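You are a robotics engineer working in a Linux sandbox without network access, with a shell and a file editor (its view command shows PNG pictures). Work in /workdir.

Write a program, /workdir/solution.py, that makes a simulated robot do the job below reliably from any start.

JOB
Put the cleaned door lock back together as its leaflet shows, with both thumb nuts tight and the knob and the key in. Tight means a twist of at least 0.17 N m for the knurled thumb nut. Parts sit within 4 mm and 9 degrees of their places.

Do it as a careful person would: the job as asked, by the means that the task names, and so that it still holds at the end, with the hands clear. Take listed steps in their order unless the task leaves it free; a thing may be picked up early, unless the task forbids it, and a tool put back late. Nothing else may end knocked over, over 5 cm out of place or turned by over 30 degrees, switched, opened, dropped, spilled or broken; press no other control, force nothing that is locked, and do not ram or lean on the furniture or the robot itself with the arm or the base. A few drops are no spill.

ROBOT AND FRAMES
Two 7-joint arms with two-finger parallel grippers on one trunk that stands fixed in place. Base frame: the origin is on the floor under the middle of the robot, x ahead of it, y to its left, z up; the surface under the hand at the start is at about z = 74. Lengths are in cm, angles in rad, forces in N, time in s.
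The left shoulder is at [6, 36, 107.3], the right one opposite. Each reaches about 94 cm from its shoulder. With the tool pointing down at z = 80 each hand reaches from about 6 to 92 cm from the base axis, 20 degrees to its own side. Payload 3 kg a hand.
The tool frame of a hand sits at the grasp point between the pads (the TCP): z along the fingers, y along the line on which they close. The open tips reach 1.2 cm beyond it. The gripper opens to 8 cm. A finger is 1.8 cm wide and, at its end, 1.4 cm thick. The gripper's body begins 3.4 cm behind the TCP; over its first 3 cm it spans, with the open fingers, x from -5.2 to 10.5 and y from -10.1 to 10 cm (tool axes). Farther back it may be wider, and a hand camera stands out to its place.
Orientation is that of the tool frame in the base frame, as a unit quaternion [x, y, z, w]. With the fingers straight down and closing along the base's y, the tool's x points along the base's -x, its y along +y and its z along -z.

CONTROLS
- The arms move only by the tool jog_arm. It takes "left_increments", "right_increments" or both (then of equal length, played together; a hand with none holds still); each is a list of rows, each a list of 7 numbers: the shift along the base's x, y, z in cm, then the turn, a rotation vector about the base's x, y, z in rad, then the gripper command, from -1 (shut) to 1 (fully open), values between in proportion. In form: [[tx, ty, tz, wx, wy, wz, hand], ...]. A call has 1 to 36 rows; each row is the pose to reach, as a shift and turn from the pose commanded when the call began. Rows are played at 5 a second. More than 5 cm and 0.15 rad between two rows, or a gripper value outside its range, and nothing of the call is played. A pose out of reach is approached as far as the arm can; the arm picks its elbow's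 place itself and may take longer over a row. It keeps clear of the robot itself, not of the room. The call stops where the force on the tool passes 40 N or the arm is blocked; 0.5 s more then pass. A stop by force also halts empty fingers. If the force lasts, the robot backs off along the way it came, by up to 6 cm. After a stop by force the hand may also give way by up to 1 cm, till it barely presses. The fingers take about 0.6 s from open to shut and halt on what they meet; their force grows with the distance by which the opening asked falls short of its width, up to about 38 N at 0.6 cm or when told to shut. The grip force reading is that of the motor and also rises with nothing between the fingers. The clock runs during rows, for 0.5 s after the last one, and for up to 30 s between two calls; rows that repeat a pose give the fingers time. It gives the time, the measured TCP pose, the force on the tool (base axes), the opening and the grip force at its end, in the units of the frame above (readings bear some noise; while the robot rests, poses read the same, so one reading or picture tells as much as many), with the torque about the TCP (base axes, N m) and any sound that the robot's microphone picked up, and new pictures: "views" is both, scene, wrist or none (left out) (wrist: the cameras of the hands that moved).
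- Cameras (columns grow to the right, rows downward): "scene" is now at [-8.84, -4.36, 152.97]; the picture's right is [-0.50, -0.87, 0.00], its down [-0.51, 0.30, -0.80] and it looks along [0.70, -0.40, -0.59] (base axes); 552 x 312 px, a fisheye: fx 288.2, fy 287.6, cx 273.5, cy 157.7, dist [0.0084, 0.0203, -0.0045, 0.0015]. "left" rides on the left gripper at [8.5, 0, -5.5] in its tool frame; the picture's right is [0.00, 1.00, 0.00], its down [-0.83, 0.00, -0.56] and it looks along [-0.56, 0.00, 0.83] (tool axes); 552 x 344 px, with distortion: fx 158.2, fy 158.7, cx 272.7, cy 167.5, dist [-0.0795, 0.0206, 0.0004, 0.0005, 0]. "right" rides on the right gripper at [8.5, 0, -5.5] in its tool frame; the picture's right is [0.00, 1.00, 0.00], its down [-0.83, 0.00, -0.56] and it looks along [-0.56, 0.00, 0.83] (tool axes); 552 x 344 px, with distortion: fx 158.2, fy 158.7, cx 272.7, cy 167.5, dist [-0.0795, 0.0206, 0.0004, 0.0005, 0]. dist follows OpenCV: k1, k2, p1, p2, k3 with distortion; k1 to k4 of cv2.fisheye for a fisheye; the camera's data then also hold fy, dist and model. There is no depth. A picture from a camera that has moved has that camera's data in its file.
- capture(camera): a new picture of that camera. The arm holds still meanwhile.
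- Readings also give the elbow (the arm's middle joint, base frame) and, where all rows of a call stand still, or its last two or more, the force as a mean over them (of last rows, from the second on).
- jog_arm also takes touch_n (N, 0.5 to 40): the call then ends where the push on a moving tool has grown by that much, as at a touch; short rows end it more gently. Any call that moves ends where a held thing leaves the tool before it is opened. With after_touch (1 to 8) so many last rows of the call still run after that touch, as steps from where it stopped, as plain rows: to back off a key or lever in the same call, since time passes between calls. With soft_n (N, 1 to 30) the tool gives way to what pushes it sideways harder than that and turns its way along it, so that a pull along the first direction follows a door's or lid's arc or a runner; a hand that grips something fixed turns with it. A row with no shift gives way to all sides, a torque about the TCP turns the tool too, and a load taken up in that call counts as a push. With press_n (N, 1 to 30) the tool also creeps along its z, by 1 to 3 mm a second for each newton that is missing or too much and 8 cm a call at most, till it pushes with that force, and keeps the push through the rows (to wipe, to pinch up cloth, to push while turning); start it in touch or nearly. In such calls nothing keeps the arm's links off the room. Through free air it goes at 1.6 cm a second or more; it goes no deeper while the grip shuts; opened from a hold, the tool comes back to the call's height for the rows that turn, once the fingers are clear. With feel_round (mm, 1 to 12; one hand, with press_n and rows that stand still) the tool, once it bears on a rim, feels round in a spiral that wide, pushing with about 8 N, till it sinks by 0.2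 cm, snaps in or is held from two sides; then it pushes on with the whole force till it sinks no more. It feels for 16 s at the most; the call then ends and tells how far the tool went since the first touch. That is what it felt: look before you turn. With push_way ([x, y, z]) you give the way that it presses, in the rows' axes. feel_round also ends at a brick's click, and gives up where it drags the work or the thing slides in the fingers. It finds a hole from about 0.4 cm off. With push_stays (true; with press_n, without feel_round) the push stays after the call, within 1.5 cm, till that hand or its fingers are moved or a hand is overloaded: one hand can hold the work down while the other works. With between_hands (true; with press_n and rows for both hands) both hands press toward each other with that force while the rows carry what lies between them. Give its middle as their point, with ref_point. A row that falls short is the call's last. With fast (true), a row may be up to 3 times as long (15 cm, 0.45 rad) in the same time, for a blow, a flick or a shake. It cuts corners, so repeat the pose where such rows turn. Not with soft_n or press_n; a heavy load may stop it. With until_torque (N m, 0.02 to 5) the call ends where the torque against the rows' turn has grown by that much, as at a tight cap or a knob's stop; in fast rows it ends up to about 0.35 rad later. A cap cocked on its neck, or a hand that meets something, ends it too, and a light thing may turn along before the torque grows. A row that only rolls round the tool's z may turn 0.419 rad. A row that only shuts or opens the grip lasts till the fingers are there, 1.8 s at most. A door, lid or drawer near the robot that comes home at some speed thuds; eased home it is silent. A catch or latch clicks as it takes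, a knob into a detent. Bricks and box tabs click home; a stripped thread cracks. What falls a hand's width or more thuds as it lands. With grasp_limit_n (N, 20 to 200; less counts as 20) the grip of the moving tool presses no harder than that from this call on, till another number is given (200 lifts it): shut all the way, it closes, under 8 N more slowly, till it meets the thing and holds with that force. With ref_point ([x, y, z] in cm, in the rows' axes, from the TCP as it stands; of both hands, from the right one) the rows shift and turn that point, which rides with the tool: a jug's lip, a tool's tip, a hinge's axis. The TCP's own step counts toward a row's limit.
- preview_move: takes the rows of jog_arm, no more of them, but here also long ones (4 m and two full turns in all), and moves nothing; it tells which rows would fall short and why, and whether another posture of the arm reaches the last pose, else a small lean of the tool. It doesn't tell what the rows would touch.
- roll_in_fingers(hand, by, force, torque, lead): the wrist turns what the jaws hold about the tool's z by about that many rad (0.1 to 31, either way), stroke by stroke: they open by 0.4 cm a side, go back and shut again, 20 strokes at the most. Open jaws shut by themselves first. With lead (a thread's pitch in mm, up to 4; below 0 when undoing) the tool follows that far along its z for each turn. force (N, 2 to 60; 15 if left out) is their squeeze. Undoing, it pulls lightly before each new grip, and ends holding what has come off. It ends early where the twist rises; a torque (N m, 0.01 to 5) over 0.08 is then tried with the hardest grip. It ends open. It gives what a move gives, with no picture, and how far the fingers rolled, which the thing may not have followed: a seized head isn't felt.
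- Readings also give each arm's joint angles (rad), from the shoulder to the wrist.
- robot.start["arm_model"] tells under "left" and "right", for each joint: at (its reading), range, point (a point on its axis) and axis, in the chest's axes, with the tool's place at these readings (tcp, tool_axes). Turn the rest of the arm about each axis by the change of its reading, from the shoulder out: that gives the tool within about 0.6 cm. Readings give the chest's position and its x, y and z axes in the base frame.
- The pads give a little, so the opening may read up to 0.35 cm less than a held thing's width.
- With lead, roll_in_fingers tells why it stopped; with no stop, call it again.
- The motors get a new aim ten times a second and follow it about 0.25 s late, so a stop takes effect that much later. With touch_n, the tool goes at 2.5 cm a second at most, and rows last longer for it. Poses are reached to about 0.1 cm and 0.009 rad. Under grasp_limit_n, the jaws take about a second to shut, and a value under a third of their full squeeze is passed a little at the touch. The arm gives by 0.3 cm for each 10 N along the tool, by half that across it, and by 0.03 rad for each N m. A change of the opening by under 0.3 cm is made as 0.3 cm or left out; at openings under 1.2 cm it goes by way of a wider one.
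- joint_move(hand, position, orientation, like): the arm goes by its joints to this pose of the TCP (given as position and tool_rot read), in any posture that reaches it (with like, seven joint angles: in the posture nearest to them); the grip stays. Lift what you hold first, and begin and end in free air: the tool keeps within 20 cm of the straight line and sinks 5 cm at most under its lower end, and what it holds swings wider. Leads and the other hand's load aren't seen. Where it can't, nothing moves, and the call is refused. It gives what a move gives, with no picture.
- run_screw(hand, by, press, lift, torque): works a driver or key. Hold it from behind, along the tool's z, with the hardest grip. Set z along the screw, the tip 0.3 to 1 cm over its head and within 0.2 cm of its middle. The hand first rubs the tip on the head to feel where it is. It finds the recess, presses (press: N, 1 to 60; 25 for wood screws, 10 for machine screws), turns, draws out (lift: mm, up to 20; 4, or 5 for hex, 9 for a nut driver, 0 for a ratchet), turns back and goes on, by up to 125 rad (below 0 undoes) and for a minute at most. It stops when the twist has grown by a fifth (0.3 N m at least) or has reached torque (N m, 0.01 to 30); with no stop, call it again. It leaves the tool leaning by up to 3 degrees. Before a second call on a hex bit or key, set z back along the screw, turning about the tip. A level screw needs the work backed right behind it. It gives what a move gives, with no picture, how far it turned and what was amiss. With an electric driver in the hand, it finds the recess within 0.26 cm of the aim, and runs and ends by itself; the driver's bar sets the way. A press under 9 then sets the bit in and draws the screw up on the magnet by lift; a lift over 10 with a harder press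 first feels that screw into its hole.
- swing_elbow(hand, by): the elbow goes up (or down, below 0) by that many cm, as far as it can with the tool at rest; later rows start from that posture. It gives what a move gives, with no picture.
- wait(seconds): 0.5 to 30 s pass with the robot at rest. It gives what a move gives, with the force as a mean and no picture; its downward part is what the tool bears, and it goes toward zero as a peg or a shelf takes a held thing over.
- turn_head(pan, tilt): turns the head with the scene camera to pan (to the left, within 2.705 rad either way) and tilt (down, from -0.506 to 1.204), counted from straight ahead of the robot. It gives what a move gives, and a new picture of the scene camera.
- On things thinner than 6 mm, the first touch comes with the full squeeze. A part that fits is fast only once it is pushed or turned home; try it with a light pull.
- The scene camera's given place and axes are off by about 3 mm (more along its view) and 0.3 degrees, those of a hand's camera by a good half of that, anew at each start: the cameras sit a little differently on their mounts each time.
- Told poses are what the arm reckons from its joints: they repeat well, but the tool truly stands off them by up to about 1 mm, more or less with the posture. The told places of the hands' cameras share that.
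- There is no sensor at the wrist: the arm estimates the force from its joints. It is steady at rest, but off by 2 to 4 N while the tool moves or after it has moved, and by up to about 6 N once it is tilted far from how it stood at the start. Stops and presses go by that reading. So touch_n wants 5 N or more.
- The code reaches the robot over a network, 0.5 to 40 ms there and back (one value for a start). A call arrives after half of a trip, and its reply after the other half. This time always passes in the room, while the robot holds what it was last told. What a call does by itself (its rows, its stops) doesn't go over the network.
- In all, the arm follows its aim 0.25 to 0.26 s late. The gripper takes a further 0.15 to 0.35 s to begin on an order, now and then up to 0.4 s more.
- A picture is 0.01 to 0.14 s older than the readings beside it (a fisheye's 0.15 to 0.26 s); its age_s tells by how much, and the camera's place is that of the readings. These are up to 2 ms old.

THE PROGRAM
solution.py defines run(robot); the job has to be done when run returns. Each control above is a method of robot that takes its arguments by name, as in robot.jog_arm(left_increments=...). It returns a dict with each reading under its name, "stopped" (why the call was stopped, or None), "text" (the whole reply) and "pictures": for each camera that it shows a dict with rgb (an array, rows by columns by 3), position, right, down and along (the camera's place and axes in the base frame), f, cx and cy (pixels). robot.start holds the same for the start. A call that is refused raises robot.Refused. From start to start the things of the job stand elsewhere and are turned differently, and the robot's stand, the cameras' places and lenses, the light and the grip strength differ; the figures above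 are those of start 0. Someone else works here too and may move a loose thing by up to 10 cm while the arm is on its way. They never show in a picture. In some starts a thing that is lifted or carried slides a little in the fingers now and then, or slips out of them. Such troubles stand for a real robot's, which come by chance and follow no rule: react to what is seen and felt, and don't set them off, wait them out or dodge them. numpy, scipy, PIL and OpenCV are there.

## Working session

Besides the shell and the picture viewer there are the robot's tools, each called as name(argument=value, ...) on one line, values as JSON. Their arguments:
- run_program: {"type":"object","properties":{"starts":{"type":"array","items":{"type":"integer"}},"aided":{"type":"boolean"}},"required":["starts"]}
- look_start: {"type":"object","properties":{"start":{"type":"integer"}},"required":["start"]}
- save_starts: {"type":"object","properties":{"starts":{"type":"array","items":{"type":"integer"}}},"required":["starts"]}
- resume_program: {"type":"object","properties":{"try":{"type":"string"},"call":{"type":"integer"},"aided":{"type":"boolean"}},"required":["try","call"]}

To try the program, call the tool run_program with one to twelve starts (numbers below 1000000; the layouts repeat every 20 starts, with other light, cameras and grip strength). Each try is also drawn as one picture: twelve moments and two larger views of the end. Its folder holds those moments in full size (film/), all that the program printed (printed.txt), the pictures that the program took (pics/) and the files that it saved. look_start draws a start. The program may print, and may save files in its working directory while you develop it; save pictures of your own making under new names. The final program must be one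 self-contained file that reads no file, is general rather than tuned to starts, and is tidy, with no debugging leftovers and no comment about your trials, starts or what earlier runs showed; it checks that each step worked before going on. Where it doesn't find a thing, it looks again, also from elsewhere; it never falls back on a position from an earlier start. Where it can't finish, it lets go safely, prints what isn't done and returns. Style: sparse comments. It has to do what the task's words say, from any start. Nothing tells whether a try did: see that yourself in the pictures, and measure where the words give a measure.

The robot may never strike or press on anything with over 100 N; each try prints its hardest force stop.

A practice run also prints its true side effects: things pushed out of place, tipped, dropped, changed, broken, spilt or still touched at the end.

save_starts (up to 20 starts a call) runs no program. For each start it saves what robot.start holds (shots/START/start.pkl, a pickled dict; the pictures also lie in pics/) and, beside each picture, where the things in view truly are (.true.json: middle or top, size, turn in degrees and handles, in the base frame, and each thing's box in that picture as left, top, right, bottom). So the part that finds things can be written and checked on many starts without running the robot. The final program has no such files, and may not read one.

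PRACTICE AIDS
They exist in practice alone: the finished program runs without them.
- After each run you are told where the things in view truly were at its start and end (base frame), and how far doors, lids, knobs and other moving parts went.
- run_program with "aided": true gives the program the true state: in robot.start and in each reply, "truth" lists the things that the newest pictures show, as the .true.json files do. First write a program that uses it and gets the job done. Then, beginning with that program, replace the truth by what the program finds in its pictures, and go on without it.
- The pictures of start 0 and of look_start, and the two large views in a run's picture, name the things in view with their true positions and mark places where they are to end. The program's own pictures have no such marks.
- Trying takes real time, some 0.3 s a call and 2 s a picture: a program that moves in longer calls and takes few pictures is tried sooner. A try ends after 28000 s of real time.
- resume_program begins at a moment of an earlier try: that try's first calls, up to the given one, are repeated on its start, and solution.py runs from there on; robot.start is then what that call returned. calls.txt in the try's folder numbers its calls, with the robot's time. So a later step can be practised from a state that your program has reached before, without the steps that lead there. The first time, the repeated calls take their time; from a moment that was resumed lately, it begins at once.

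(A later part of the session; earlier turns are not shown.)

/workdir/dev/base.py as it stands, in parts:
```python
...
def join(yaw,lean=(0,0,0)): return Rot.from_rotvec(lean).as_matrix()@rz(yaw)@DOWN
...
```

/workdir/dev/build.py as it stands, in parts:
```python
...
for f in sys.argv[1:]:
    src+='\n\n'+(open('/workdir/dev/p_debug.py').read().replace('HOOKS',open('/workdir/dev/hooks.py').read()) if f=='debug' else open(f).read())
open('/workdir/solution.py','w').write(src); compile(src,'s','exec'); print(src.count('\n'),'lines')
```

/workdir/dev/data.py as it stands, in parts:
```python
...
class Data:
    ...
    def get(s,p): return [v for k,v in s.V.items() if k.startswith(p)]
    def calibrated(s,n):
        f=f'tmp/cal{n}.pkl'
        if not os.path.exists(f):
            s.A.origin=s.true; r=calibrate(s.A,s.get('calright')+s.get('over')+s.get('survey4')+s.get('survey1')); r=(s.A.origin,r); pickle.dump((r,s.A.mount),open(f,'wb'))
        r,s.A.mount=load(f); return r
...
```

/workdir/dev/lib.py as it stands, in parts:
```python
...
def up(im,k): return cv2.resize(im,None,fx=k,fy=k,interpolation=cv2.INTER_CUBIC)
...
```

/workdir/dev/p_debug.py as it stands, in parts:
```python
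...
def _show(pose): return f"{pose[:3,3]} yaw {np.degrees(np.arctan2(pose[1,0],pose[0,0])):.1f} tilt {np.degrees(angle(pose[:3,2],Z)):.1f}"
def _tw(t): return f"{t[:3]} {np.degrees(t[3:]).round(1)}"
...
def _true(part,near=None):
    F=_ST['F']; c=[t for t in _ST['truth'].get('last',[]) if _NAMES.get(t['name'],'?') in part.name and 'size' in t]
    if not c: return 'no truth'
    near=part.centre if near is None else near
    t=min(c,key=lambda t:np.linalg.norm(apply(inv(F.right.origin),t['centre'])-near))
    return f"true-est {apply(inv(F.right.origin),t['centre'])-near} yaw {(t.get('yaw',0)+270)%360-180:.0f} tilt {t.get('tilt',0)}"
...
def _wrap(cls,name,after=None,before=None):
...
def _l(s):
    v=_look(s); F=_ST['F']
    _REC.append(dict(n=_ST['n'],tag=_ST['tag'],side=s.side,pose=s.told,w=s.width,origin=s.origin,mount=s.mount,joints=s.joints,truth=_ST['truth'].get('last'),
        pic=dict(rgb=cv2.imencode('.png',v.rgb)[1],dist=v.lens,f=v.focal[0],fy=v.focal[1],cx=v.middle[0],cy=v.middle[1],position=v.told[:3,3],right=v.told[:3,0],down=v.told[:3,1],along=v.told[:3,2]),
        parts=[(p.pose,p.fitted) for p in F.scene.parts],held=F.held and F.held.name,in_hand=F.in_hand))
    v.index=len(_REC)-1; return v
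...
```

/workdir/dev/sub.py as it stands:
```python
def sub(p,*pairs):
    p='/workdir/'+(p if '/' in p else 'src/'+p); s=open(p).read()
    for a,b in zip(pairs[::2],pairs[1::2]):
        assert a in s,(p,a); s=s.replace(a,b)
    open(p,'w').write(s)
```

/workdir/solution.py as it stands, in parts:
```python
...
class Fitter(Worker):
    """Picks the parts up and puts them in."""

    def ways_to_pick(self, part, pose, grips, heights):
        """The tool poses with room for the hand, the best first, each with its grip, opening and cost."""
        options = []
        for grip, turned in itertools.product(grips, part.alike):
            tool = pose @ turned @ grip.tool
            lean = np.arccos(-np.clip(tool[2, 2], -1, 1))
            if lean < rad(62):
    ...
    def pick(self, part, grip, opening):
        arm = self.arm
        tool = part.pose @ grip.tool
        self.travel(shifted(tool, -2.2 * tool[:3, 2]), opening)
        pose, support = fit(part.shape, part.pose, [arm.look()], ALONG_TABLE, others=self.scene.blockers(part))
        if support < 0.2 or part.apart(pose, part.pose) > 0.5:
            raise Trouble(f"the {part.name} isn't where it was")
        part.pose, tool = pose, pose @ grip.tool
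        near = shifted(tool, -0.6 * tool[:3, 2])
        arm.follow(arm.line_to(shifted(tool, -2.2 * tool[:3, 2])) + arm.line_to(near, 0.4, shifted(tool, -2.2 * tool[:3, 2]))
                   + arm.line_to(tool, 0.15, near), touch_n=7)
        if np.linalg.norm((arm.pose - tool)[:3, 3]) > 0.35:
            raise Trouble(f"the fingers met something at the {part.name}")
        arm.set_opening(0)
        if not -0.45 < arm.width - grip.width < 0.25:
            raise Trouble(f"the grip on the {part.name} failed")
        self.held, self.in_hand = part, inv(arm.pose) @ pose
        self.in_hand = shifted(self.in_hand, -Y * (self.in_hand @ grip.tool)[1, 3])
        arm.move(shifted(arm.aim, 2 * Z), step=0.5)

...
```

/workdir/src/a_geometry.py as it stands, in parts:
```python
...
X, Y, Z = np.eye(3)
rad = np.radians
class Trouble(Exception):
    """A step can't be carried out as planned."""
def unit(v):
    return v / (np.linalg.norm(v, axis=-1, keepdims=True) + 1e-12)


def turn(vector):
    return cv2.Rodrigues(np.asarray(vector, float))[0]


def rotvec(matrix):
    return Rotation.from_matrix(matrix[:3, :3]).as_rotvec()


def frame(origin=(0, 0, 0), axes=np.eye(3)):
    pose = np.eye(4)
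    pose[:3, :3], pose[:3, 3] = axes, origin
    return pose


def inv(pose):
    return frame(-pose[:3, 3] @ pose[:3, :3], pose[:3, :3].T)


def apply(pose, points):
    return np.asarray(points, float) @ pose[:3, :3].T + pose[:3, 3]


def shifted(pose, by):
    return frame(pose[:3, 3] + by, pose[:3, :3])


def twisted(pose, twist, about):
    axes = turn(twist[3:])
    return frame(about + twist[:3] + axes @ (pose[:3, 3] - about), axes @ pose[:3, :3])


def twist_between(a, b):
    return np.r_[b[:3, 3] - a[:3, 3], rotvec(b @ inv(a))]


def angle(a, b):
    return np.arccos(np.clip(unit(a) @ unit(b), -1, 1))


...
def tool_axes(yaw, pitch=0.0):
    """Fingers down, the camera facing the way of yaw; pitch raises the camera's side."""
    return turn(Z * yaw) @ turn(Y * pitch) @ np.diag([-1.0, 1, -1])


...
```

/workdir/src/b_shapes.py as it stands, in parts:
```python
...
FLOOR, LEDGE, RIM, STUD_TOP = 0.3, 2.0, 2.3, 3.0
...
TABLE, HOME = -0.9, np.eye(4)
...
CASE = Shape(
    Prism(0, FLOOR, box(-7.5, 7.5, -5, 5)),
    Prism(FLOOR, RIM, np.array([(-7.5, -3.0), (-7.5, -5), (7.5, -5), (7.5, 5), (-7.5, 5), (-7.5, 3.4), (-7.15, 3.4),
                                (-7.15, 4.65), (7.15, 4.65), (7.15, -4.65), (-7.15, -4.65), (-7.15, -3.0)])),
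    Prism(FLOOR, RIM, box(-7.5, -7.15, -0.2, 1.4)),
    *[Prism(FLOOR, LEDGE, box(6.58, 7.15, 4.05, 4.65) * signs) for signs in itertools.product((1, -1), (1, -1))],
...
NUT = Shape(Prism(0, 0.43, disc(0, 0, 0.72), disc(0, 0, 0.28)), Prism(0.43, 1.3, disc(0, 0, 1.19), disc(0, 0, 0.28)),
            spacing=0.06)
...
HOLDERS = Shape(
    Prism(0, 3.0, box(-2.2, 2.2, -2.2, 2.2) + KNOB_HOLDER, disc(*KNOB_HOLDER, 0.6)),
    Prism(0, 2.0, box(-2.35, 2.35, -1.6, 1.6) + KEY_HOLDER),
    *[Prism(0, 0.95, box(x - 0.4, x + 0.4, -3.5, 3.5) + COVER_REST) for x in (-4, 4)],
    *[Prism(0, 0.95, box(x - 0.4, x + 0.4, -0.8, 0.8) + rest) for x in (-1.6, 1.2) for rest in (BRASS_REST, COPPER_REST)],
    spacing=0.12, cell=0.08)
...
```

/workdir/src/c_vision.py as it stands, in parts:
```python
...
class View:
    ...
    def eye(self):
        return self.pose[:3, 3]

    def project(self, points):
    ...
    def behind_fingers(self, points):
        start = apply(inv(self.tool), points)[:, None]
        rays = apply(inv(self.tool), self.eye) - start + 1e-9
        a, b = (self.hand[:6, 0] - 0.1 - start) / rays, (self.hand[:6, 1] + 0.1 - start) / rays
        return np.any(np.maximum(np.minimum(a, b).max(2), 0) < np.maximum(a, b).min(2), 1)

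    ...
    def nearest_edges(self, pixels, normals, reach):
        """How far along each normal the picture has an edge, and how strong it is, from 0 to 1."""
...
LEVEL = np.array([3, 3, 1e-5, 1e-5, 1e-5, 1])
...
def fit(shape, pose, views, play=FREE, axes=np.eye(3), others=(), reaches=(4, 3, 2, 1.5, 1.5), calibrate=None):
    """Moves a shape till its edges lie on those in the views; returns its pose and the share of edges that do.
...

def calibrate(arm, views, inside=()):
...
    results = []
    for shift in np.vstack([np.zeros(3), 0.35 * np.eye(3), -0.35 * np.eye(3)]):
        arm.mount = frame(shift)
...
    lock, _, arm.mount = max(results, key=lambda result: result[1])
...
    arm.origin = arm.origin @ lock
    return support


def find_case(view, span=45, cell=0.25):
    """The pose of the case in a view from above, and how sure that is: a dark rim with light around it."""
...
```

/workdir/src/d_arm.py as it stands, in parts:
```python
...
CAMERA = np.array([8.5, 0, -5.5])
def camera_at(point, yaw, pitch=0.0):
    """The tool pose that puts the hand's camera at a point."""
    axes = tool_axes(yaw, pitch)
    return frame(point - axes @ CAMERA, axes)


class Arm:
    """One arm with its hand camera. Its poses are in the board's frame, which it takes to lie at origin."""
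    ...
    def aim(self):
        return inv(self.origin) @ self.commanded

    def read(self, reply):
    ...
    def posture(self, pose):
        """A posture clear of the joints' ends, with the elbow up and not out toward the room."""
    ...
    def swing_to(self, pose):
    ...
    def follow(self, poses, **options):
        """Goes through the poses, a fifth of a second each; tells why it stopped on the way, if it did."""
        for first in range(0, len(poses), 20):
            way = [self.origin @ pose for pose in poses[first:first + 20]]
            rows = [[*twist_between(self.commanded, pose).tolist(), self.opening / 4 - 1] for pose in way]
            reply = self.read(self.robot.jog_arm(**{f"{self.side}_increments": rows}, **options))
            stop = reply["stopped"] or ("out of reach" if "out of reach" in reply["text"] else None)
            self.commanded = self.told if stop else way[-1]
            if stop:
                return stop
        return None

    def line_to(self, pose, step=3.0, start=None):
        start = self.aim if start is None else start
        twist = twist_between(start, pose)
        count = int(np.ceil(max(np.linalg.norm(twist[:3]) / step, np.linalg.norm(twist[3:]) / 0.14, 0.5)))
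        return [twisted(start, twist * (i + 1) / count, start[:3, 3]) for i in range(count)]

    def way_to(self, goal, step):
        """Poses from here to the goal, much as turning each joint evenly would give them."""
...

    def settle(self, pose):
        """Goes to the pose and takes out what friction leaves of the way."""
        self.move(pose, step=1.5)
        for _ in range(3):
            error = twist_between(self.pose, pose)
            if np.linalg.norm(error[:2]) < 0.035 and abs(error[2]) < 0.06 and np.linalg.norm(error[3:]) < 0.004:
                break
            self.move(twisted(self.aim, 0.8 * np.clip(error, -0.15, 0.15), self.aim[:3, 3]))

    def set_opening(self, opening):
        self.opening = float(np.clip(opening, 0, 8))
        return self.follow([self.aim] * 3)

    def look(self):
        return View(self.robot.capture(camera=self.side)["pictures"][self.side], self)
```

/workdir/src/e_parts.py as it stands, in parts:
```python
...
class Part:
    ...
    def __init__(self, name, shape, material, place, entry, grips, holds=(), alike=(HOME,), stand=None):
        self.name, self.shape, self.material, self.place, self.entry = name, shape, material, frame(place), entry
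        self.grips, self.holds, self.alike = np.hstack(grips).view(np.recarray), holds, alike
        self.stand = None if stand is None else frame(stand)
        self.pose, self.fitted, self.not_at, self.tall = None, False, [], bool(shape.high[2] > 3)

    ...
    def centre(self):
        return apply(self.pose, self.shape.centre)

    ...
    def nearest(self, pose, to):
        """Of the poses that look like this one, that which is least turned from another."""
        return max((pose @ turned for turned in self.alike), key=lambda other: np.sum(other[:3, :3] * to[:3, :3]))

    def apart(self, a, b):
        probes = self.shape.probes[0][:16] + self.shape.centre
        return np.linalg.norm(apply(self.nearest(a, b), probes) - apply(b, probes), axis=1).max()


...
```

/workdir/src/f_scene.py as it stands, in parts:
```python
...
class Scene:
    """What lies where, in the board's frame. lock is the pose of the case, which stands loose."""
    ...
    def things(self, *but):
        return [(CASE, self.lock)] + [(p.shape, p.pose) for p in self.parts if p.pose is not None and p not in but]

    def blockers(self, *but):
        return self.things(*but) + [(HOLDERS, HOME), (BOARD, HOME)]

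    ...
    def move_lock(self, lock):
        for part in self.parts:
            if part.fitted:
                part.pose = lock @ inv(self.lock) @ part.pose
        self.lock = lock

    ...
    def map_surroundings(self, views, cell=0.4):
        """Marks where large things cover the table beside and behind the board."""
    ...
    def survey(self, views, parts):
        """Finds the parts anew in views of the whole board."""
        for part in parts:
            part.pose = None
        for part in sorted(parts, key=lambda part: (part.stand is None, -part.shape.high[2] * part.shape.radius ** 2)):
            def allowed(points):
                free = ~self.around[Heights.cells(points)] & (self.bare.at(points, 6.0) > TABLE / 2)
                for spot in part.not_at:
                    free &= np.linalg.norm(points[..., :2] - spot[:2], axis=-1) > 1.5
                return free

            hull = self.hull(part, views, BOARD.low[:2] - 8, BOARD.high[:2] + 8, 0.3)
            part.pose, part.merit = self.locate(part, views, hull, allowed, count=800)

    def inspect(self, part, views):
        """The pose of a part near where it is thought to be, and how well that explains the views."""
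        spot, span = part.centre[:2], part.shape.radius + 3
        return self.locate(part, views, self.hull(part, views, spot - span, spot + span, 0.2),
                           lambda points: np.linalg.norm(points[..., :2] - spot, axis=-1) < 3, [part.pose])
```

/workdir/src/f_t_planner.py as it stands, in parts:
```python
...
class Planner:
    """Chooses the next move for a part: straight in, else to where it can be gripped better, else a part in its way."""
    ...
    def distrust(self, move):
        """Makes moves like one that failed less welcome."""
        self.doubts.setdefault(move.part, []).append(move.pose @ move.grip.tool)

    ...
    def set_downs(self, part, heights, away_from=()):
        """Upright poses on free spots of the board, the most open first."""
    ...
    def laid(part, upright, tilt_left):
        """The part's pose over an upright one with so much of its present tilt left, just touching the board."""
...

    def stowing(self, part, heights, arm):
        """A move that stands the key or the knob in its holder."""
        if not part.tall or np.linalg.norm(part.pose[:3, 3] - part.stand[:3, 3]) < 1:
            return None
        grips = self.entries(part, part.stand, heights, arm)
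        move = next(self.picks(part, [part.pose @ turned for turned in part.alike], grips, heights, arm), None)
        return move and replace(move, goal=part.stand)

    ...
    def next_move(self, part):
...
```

View /workdir/tmp/o.png

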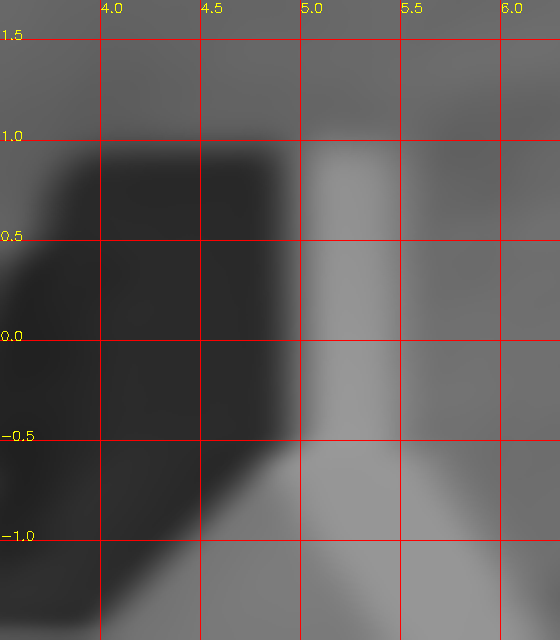

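```bash
cd /workdir && python - <<'EOF'
import sys,re; sys.path.insert(0,'/workdir/dev')
from sub import sub
sub('c_vision.py','''def calibrate(arm, views, inside=()):
    """Finds how a hand's camera sits on its mount, and where the lock is, from views of the case."""
    results = []
    for shift in np.vstack([np.zeros(3), 0.35 * np.eye(3), -0.35 * np.eye(3)]):
        arm.mount = frame(shift)
        results.append((*fit(CASE, HOME, views, LEVEL, others=inside, reaches=(6, 4, 3, 2), calibrate=arm), arm.mount))
    lock, _, arm.mount = max(results, key=lambda result: result[1])
    lock, support = fit(CASE, lock, views, LEVEL, others=inside, reaches=(2, 1.5, 1.5), calibrate=arm)
    arm.origin = arm.origin @ lock
    return support
''','''def calibrate(arm, views, lock, others):
    """Finds how a hand's camera sits on its mount, and where the arm takes the lock to be, from views of the case."""
    results = []
    for shift in np.vstack([np.zeros(3), 0.35 * np.eye(3), -0.35 * np.eye(3)]):
        arm.mount = frame(shift)
        results.append((*fit(CASE, lock, views, LEVEL, others=others, reaches=(6, 4, 3, 2), calibrate=arm), arm.mount))
    seen, _, arm.mount = max(results, key=lambda result: result[1])
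    seen, support = fit(CASE, seen, views, LEVEL, others=others, reaches=(2, 1.5, 1.5), calibrate=arm)
    stripes = np.array([(0.88, y, z) for y in (-5.47, -4.97, 4.97, 5.47) for z in np.linspace(-0.4, 0.8, 8)])
    for _ in range(3):
        errors = []
        for view in views:
            offsets, strength = view.nearest_edges(view.project(apply(view.tool, stripes)), np.tile(X[:2], (32, 1)), 2.5)
            errors.append(np.where(strength > 0.3, offsets, np.nan).reshape(4, -1))
        aside = np.nanmean(np.nanmedian(np.hstack(errors), 1)) * np.linalg.norm(CAMERA) / views[0].focal[0]
        arm.mount = arm.mount @ frame(-X * aside)
    seen, _ = fit(CASE, seen, views, LEVEL, others=others, reaches=(1.5, 1.5))
    arm.origin = arm.origin @ seen @ inv(lock)
    return support
''',"self.hand[:6, 0] - 0.1 - start) / rays, (self.hand[:6, 1] + 0.1 - start)","self.hand[:6, 0] - 0.05 - start) / rays, (self.hand[:6, 1] + 0.05 - start)")
sub('d_arm.py','''            stop = reply["stopped"] or ("out of reach" if "out of reach" in reply["text"] else None)
            self.commanded = self.told if stop else way[-1]
            if stop:
                return stop
''','''            self.commanded = self.told if reply["stopped"] or "out of reach" in reply["text"] else way[-1]
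            if reply["stopped"] or np.linalg.norm((self.told - way[-1])[:3, 3]) > 2:
                return reply["stopped"] or "out of reach"
''')
EOF
cat > src/g_worker.py <<'EOF'


PARKED = {"left": frame((33, 34, 120), tool_axes(0)), "right": frame((40, -52, 105), tool_axes(0))}
TALLEST = 7.2


class Worker:
    """Moves one arm at a time about the scene, and looks with it, while the other waits aside."""

    def __init__(self, robot):
        self.scene, self.right, self.left = Scene(), Arm(robot, "right"), Arm(robot, "left")
        self.arm, self.held, self.in_hand = self.right, None, None

    def begin(self):
        for arm in (self.left, self.right):
            self.rise(arm)
        self.park(self.left)
        for spot in ((-5, 0, 31), (-5, -14, 31), (-5, 14, 31), (5, 0, 28), (-14, 0, 28)):
            self.arm.swing_to(camera_at(np.array(spot), 0, rad(15)))
            lock, support = find_case(self.arm.look())
            if support > 0.28:
                self.right.origin = self.left.origin = self.right.origin @ lock
                return self.calibrate()
        raise Trouble("the lock case is not to be seen")

    def rise(self, arm):
        arm.move(shifted(arm.aim, Z * max(0, 20 - arm.aim[2, 3])), step=4.5)

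    def park(self, arm):
        self.rise(arm)
        arm.swing_to(inv(arm.origin) @ PARKED[arm.side])

    def use(self, arm):
        if arm is not self.arm:
            self.park(self.arm)
            self.arm = arm
            arm.swing_to(camera_at(np.array([0, -6, 28]), rad(90)))
        if not arm.calibrated:
            self.calibrate()

    def calibrate(self):
        """Finds the camera's seat and the lock's place from views all round, and its height by a touch on the rim."""
        arm, lock, views = self.arm, self.scene.lock, []
        for bearing, yaw in ((-50, -45), (10, 20), (50, 90), (130, 90), (180, 180), (240, 225)):
            pose = lock @ camera_at(Z * 14.3 - turn(Z * rad(bearing)) @ X * 6.5, rad(yaw))
            if arm.posture(pose) is not None and self.scene.heights().room(pose, 8, 0.8) > 0:
                self.travel(pose, 8)
                views.append(arm.look())
        if arm is self.right:
            calibrate(arm, views, lock, [])
            above = frame((0, CASE.low[1] + 0.2, RIM + 2.2), tool_axes(rad(90)))
            self.travel(above, 0)
            arm.move(shifted(above, -2 * Z), step=0.1, touch_n=5)
            arm.origin = shifted(arm.origin, Z * (arm.pose[2, 3] - RIM - 1.33))
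            self.left.origin = arm.origin
        if calibrate(arm, views, lock, self.scene.things()[1:]) < 0.3:
            raise Trouble("the case doesn't look as it should")
        arm.calibrated = True

    def room(self, heights, tool):
        gap = heights.room(tool, self.arm.opening, 0.5)
        if self.held is None:
            return min(gap, tool[2, 3] - TALLEST - 0.3)
        return min(gap, heights.gap(apply(tool @ self.in_hand, self.held.shape.skin), 0.6))

    def travel(self, goal, opening=None):
        """Goes up, across and down, clear of everything; an empty hand takes the new opening once it is up."""
        arm, heights, step = self.arm, self.scene.heights(self.held), 4.5 if self.held is None else 2.5
        way = arm.way_to(goal, 0.8 * step)
        cruise = max(pose[2, 3] + 1.2 - self.room(heights, pose) for pose in way)
        way = [shifted(pose, Z * max(0, cruise - pose[2, 3])) for pose in way]
        stop = arm.move(way[0], step, rest=0) if way[0][2, 3] > arm.aim[2, 3] + 0.5 else None
        arm.opening = arm.opening if opening is None else opening
        way = [arm.aim] + way[1:] + [way[-1]]
        stop = stop or arm.follow([pose for a, b in zip(way, way[1:]) for pose in arm.line_to(b, step, a)])
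        if not stop and way[-1][2, 3] > goal[2, 3] + 0.01:
            stop = arm.move(goal, 0.5, touch_n=8) if goal[2, 3] < TALLEST else arm.move(goal, step)
        if stop:
            raise Trouble(f"the {arm.side} arm was stopped on its way: {stop}")

    def viewpoint(self, centre, taken):
        """A pose from which the camera sees the centre, from another side than at the bearings taken; and its bearing."""
        def off(a, b):
            return abs((a - b + np.pi) % (2 * np.pi) - np.pi)

        def cost(option):
            bearing, yaw, radius = option
            crowding = sum(max(0, rad(80) - off(bearing, other)) for other in taken)
            return 4 * crowding + off(yaw, facing) - 0.1 * off(bearing, yaw) + 0.4 * abs(radius - 8.5)

        heights, facing = self.scene.heights(), np.arctan2(*-self.arm.aim[1::-1, 0])
        options = [(yaw + aside, yaw, radius) for yaw in rad(np.arange(0, 360, 30))
                   for aside in rad([-80, -55, -30, 0, 30, 55, 80]) for radius in (8.5, 5, 12)]
        for bearing, yaw, radius in sorted(options, key=cost):
            pose = camera_at(centre * [1, 1, 0] + Z * 14.5 - turn(Z * bearing) @ X * radius, yaw)
            if heights.room(pose, 8, 0.6) > 0 and self.arm.posture(pose) is not None:
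                return pose, bearing
        raise Trouble("there is nowhere to look from")

    def look_round(self, centre):
        views, taken = [], []
        for _ in range(3):
            pose, bearing = self.viewpoint(centre, taken)
            self.travel(pose, 8)
            views.append(self.arm.look())
            taken.append(bearing)
        return views

    def survey(self):
        """Looks the whole table over and finds all loose parts anew."""
        self.use(self.right)
        views = []
        for y, way in ((-19, 1), (-6, -1), (7, 1)):
            if y > 0:
                self.scene.map_surroundings(views)
            for x in (-22 * way, 0, 22 * way):
                for back, yaw in itertools.product((0, 4, 8), (90, 120, 60, 150, 30)):
                    pose = camera_at(np.array([x - np.sign(x) * back, y, 22]), rad(yaw), rad(10))
                    if self.scene.heights().room(pose, 8, 0.8) > 0.5 and self.arm.posture(pose) is not None:
                        self.travel(pose, 8)
                        views.append(self.arm.look())
                        break
        self.scene.map_surroundings(views)
        self.scene.survey(views, self.scene.loose)

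    def find(self, part):
        """Makes sure from near by how a loose part lies."""
        for _ in range(4):
            pose, merit = self.scene.inspect(part, self.look_round(part.centre))
            if merit > 0.6:
                part.pose, part.sure = pose, True
                return
            part.not_at.append(part.centre)
            self.survey()
        raise Trouble(f"the {part.name} is not to be found")
EOF
cat > src/h_fitter.py <<'EOF'


IN_FINGERS = np.array([0.03, 0.01, 0.003, 0.002, 0.004, 0.002])
SLID = np.array([0.1, 0.01, 0.1, 0.003, 0.1, 0.003])
ALONG_TABLE = np.array([0.1, 0.1, 1e-5, 1e-5, 1e-5, 0.01])
FEELING = ((0, 0), (0.1, 0), (-0.1, 0), (0, 0.1), (0, -0.1), (0.2, 0), (-0.2, 0))


class Fitter(Worker):
    """Picks the parts up and puts them in."""

    def __init__(self, robot):
        super().__init__(robot)
        self.planner, self.gripped = Planner(self.scene, self.right, self.left), None

    def pick(self, move):
        self.use(move.arm)
        arm, part, grip = move.arm, move.part, move.grip
        self.travel(move.pose @ grip.tool @ frame(-2.2 * Z), move.opening)
        pose, support = fit(part.shape, move.pose, [arm.look()], ALONG_TABLE, others=self.scene.blockers(part))
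        part.sure = False
        if support < 0.15 or part.apart(pose, move.pose) > 0.5:
            raise Trouble(f"the {part.name} isn't where it was")
        tool = pose @ grip.tool
        arm.settle(tool @ frame(-2.2 * Z), 0.08)
        bias = (arm.aim - arm.pose)[:3, 3] * [1, 1, 0]
        way = [shifted(tool @ frame(-back * Z), bias) for back in (1.7, 1.3, 0.9, 0.65, 0.45, 0.3, 0.15, 0)]
        arm.follow(way, touch_n=7)
        if (inv(tool) @ arm.pose)[2, 3] < -0.35:
            raise Trouble(f"the fingers met something at the {part.name}")
        arm.set_opening(0)
        if not -0.45 < arm.width - grip.width < 0.3 or arm.width < 0.2:
            raise Trouble(f"the grip on the {part.name} failed")
        self.gripped = frame((inv(arm.pose) @ tool)[:3, 3] * [1, 0, 1]) @ inv(grip.holding)
        self.held, self.in_hand = part, self.gripped
        stop = arm.move(shifted(arm.aim, 1.6 * Z), step=0.4, rest=0)
        if stop:
            raise Trouble(f"lifting the {part.name} failed: {stop}")

    def check_hold(self, in_lock):
        """Finds the held part in a new picture, and the case beside it."""
        arm, part, scene = self.arm, self.held, self.scene
        view = arm.look()
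        expected, axes = arm.pose @ self.gripped, arm.pose[:3, :3]
        pose, support = fit(part.shape, expected, [view], IN_FINGERS, axes, reaches=(3, 2, 1.5, 1.5))
        self.loose_fit = fit(part.shape, expected, [view], SLID, axes, reaches=(6, 4, 3, 2, 1.5, 1.5))
        self.in_hand = inv(arm.pose) @ pose
        if in_lock:
            lock, _ = fit(CASE, scene.lock, [view], ALONG_TABLE / 5, others=scene.things(part)[1:] + [(part.shape, pose)],
                          reaches=(2.5, 1.5, 1.5))
            scene.move_lock(lock)
        return support

    def insert(self, part, in_lock):
        """Sets the held part in at its place in the lock or in its holder, feeling about if it meets an edge."""
        arm = self.arm
        entry = part.entry if in_lock else HOLDERS.high[2]
        depth = entry + 0.3 - (part.place if in_lock else part.stand)[2, 3]

        def tool_at(height, offset=(0, 0)):
            place = self.scene.place(part) if in_lock else part.stand
            tool = shifted(place, Z * height) @ inv(self.in_hand)
            return shifted(tool, unit(np.cross(tool[:3, 1], -Z)) * offset[0] + tool[:3, 1] * offset[1])

        self.travel(tool_at(max(depth + 0.7, 3.2)))
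        self.check_hold(in_lock)
        arm.move(tool_at(depth), step=0.4, touch_n=7)
        self.check_hold(in_lock)
        for offset in FEELING:
            arm.settle(tool_at(depth, offset))
            arm.move(shifted(arm.aim, -Z * (depth + 0.15)), step=0.15, rest=0, touch_n=7)
            self.short = short = (arm.pose - tool_at(0))[2, 3]
            if short < (0.72 if part.shape is NUT else 0.35):
                return
            arm.move(shifted(arm.aim, Z * (depth - short)), step=0.5, rest=0)
        raise Trouble(f"the {part.name} doesn't go in")

    def set_down(self, goal):
        tool = goal @ inv(self.in_hand)
        self.travel(shifted(tool, 1.2 * Z))
        self.arm.move(tool, step=0.15, touch_n=6)

    def let_go(self, slack):
        arm, part = self.arm, self.held
        part.pose, self.held = arm.pose @ self.in_hand, None
        arm.set_opening(max(1.5, arm.width + 0.1 + 2 * slack))
        arm.move(arm.aim @ frame(-2.5 * Z), step=0.6, rest=0)

    def screw(self, part):
        arm = self.arm
        for _ in range(4):
            reply = arm.read(arm.robot.roll_in_fingers(hand=arm.side, by=30, torque=0.25, lead=1.0))
            arm.commanded = arm.told
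            if reply["stopped"]:
                break

    def verify(self, part):
        scene = self.scene
        views = self.look_round(apply(scene.place(part), part.shape.centre))
        lock, self.lock_support = max((fit(CASE, twisted(scene.lock, np.r_[0, 0, 0, Z * yaw], part.centre), views, LEVEL,
                                           others=scene.things()[1:], reaches=(5, 3, 2, 1.5))
                                       for yaw in rad([0, -5, -10, -15] if part.shape is NUT else [0])), key=lambda r: r[1])
        scene.move_lock(lock)
        place = scene.place(part)
        part.pose, support = max((fit(part.shape, pose, views, others=scene.blockers(part)) for pose in (part.pose, place)),
                                 key=lambda result: result[1])
        part.fitted = support > 0.25 and part.apart(part.pose, place) < 0.5
        return support

    def carry_out(self, move):
        part = move.part
        self.pick(move)
        if move.goal is None:
            self.insert(part, True)
            if part.shape is NUT:
                self.screw(part)
            self.let_go(0.22 + 0.6 * (part.entry > 2.5))
            self.verify(part)
        elif move.goal is part.stand:
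            self.insert(part, False)
            self.let_go(0.8)
        else:
            self.set_down(move.goal)
            self.let_go(0.5)

    def recover(self):
        arm, part = self.arm, self.held
        if part is not None and arm.width > 0.2:
            arm.move(shifted(arm.aim, 2 * Z), step=0.5)
            part.pose = arm.pose @ self.in_hand
            self.set_down(self.planner.putting_down(part, self.in_hand, arm))
            return self.let_go(0.5)
        if part is not None:
            pose = arm.pose @ self.in_hand
            part.pose, self.held = shifted(pose, -Z * pose[2, 3]), None
        arm.set_opening(max(arm.opening, arm.width + 0.8))
        arm.move(arm.aim @ frame(-2.5 * Z), step=1)

    def install(self, part):
        wanted = part
        for _ in range(10):
            move = None
            try:
                if not wanted.sure:
                    self.use(self.right)
                    self.find(wanted)
                move = self.planner.next_move(part)
                wanted = move.part
                if wanted.sure:
                    wanted = part
                    self.carry_out(move)
                if part.fitted:
                    return
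            except Trouble as trouble:
                print(trouble)
                if move:
                    self.planner.distrust(move)
                self.recover()
        raise Trouble(f"the {part.name} is not in its place")


def run(robot):
    fitter = Fitter(robot)
    try:
        fitter.begin()
        fitter.survey()
        for part in fitter.scene.parts:
            fitter.install(part)
        fitter.park(fitter.arm)
    except Trouble as trouble:
        print(trouble)
EOF
python - <<'EOF'
import sys,re; sys.path.insert(0,'/workdir/dev')
from sub import sub
sub('d_arm.py','def settle(self, pose):','def settle(self, pose, within=0.035):',"< 0.035 and abs(error[2]) < 0.06 and np.linalg.norm(error[3:]) < 0.004","< within and abs(error[2]) < 0.1 and np.linalg.norm(error[3:]) < within / 7")
sub('e_parts.py',"self.pose, self.fitted, self.not_at, self.tall = None, False, [], bool(shape.high[2] > 3)","self.tall = bool(shape.high[2] > 3)\n        self.pose, self.sure, self.fitted, self.not_at = None, False, False, []")
sub('f_scene.py',"            part.pose = None\n","            part.pose, part.sure = None, False\n")
sub('f_t_planner.py',"    def stowing(",'''    def putting_down(self, part, in_hand, arm):
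        """Where a held part can be laid down as it is."""
        heights = self.scene.heights(part)
        for goal in self.set_downs(part, heights):
            goal = self.laid(part, goal, np.pi)
            if heights.room(goal @ inv(in_hand), arm.width + 1, 0.3) > -0.4 and self.reaches(arm, goal @ inv(in_hand)):
                return goal
        raise Trouble(f"there is no room to put the {part.name} down")

    def stowing(''')
sub('dev/p_debug.py',"held=F.held and","lock=F.scene.lock,gripped=F.gripped,held=F.held and")
sub('dev/data.py',"calibrate(s.A,s.get('calright')+s.get('over')+s.get('survey4')+s.get('survey1'))","calibrate(s.A,s.get('calright')+s.get('over')+s.get('survey4')+s.get('survey1'),HOME,[])")
EOF
cat > dev/hooks.py <<'EOF'
_wrap(Worker,'calibrate',lambda s,r,b:f"{s.arm.side} origin {_show(s.arm.origin)} mount {_tw(twist_between(HOME,s.arm.mount))}")
_wrap(Worker,'survey',lambda s,r,b:' '.join(f"{p.name[:3]}:{p.merit:.2f}@{p.centre[0]:.0f},{p.centre[1]:.0f}" for p in s.scene.loose))
_wrap(Scene,'inspect',lambda s,r,b,p,v:f"v{v[0].index} {p.name} {r[1]:.2f} {_show(r[0])} {_true(p,apply(r[0],p.shape.centre))}")
_wrap(Planner,'next_move',lambda s,r,b,p:f"{r.arm.side} {r.part.name} cost {r.cost:.1f} open {r.opening:.1f} lean {np.degrees(angle((r.pose@r.grip.tool)[:3,2],-Z)):.0f} -> {'lock' if r.goal is None else _show(r.goal)}")
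_wrap(Fitter,'pick',lambda s,r,b,m:f"w {s.arm.width:.2f}/{m.grip.width} F {_ST['grip']} hold {(s.in_hand@m.grip.holding)[:3,3]}")
def _inh(s,p): return _tw(np.r_[apply(p,s.held.shape.centre)-apply(s.gripped,s.held.shape.centre),rotvec(p@inv(s.gripped))])
_wrap(Fitter,'check_hold',lambda s,r,b,i:f"v{len(_REC)-1} {r:.2f} {_inh(s,s.in_hand)} loose {s.loose_fit[1]:.2f} {_inh(s,inv(s.arm.pose)@s.loose_fit[0])} lock {(s.scene.lock-b)[:2,3]} {np.degrees(twist_between(b,s.scene.lock)[5]):.1f}",lambda s,i:s.scene.lock)
_wrap(Fitter,'insert',lambda s,r,b,p,i:f"short {s.short:.2f}")
_wrap(Fitter,'screw',lambda s,r,b,p:f"z {s.arm.pose[2,3]-b:.2f}",lambda s,p:s.arm.pose[2,3])
_wrap(Fitter,'verify',lambda s,r,b,p:f"v{len(_REC)-3} {p.name} {'OK' if p.fitted else 'BAD'} {r:.2f} off {_tw(twist_between(s.scene.place(p),p.nearest(p.pose,s.scene.place(p))))} lock {s.lock_support:.2f} {_tw(twist_between(HOME,s.scene.lock))} {_true(p)}")
_wrap(Fitter,'recover',lambda s,r,b:'')
EOF
python dev/build.py debug
```

```text
1578 lines
```

run_program(starts=[22], aided=true)

```text
start 22: the program ran to its end; ended at 534 s after 297 calls; force stops 1, the hardest at 40 N; side effects: none; picture: runs/012_start22/film.png
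truly, at the start (base frame, cm): brass latch bolt middle [34.8, -3.1, 75.7], turned -23.0 degrees; brass follower middle [30.1, -17.9, 75.7], turned 36.0 degrees; coil spring middle [31.3, -29.5, 75.5], turned -176.0 degrees; blued dead bolt middle [42.6, 14.8, 75.7], turned 177.0 degrees; brass lever middle [42.0, -21.5, 76.1], turned -90.0 degrees; copper lever middle [36.0, -21.5, 76.1], turned -90.0 degrees; black lock cover middle [54.5, 11.5, 76.6], turned -90.0 degrees; brass door knob middle [56.8, -2.7, 78.1], turned 180.0 degrees; old door key middle [51.3, -29.1, 78.3], turned -90.0 degrees; knurled thumb nut middle [44.7, 4.2, 75.5], turned -83.0 degrees; knurled thumb nut middle [58.9, -28.0, 75.5], turned -150.0 degrees; door lock leaflet middle [76.2, -8.4, 87.3], turned -87.0 degrees; folded grey t-shirt middle [55.6, -46.3, 77.1], turned -89.0 degrees; black lock case middle [48.0, -6.5, 76.4], turned -90.0 degrees; folded grey t-shirt middle [55.4, -47.1, 75.0], turned -91.0 degrees; pale plywood board middle [45.0, -6.5, 75.9], turned -90.0 degrees
truly, at the end (base frame, cm): brass latch bolt middle [50.2, -3.9, 76.1], turned -90.0 degrees; brass follower middle [50.2, -8.6, 76.1], turned -93.0 degrees; blued dead bolt middle [46.3, -2.7, 76.1], turned -90.0 degrees; brass lever middle [46.4, -5.1, 75.9], turned -93.0 degrees; copper lever middle [46.4, -5.1, 76.3], turned -95.0 degrees; black lock cover middle [54.5, 11.5, 76.6], turned -90.0 degrees; brass door knob middle [51.2, -21.3, 78.4], turned -92.0 degrees; old door key middle [51.2, -29.1, 78.3], turned -90.0 degrees; knurled thumb nut middle [44.7, 4.2, 75.5], turned -83.0 degrees; knurled thumb nut middle [58.9, -28.0, 75.5], turned -150.0 degrees; folded grey t-shirt middle [55.6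, -46.3, 77.1], turned -89.0 degrees; door lock leaflet middle [76.2, -8.4, 87.3], turned -87.0 degrees; folded grey t-shirt middle [55.4, -47.1, 75.0], turned -91.0 degrees; black lock case middle [47.9, -6.4, 76.4], turned -90.0 degrees; pale plywood board middle [45.0, -6.5, 75.9], turned -90.0 degrees; scrap tray middle [34.9, -43.3, 75.1], turned -90.0 degrees
the right arm was stopped on its way: stopped in row 1 (right hand): the held thing left the tool; the commanded pose is now the measured one
there is no room to take the spring
there is no room to take the spring
there is no room to take the spring
there is no room to take the spring
there is no room to take the spring
there is no room to take the spring
there is no room to take the spring
there is no room to take the spring
there is no room to take the spring
there is no room to take the spring
the spring is not in its place
```

```bash
cd /workdir && wc -l src/*.py dev/*.py && ls runs
```

```text
   281 src/a_geometry.py
    60 src/b_shapes.py
   197 src/c_vision.py
    61 src/c_w_search.py
   147 src/d_arm.py
   132 src/e_parts.py
   161 src/f_scene.py
   168 src/f_t_planner.py
   135 src/g_worker.py
   171 src/h_fitter.py
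    43 dev/base.py
     6 dev/build.py
    26 dev/data.py
    11 dev/hooks.py
    21 dev/lay.py
    29 dev/lib.py
    24 dev/m_case.py
     7 dev/m_case2.py
    34 dev/m_parts.py
   107 dev/meas.py
    12 dev/mkscenes.py
    70 dev/p_collect.py
    52 dev/p_debug.py
    21 dev/p_hand.py
    14 dev/p_leaf.py
    31 dev/p_tour.py
    24 dev/rec.py
    10 dev/stat.py
     5 dev/sub.py
     8 dev/t2.py
     8 dev/t3.py
    24 dev/t4.py
    17 dev/t5.py
    19 dev/t6.py
    13 dev/t7.py
    10 dev/t8.py
     6 dev/t_cal.py
    41 dev/t_col.py
    16 dev/t_fit.py
    11 dev/t_ik.py
    15 dev/tab.py
    23 dev/tplan.py
    20 dev/util.py
     6 dev/v1.py
     4 dev/v2.py
     5 dev/v3.py
     7 dev/v4.py
     9 dev/v5.py
    10 dev/v6.py
    10 dev/v7.py
    25 dev/v8.py
    16 dev/why.py
  2383 total
002_start1
003_start1
004_start6
005_start0
006_start0
007_start26
008_start20
008_start21
008_start22
008_start23
008_start24
008_start25
008_start27
008_start28
008_start29
008_start30
009_start31
009_start32
009_start33
009_start34
009_start36
009_start37
009_start38
009_start39
010_start20
011_start22
012_start22
```

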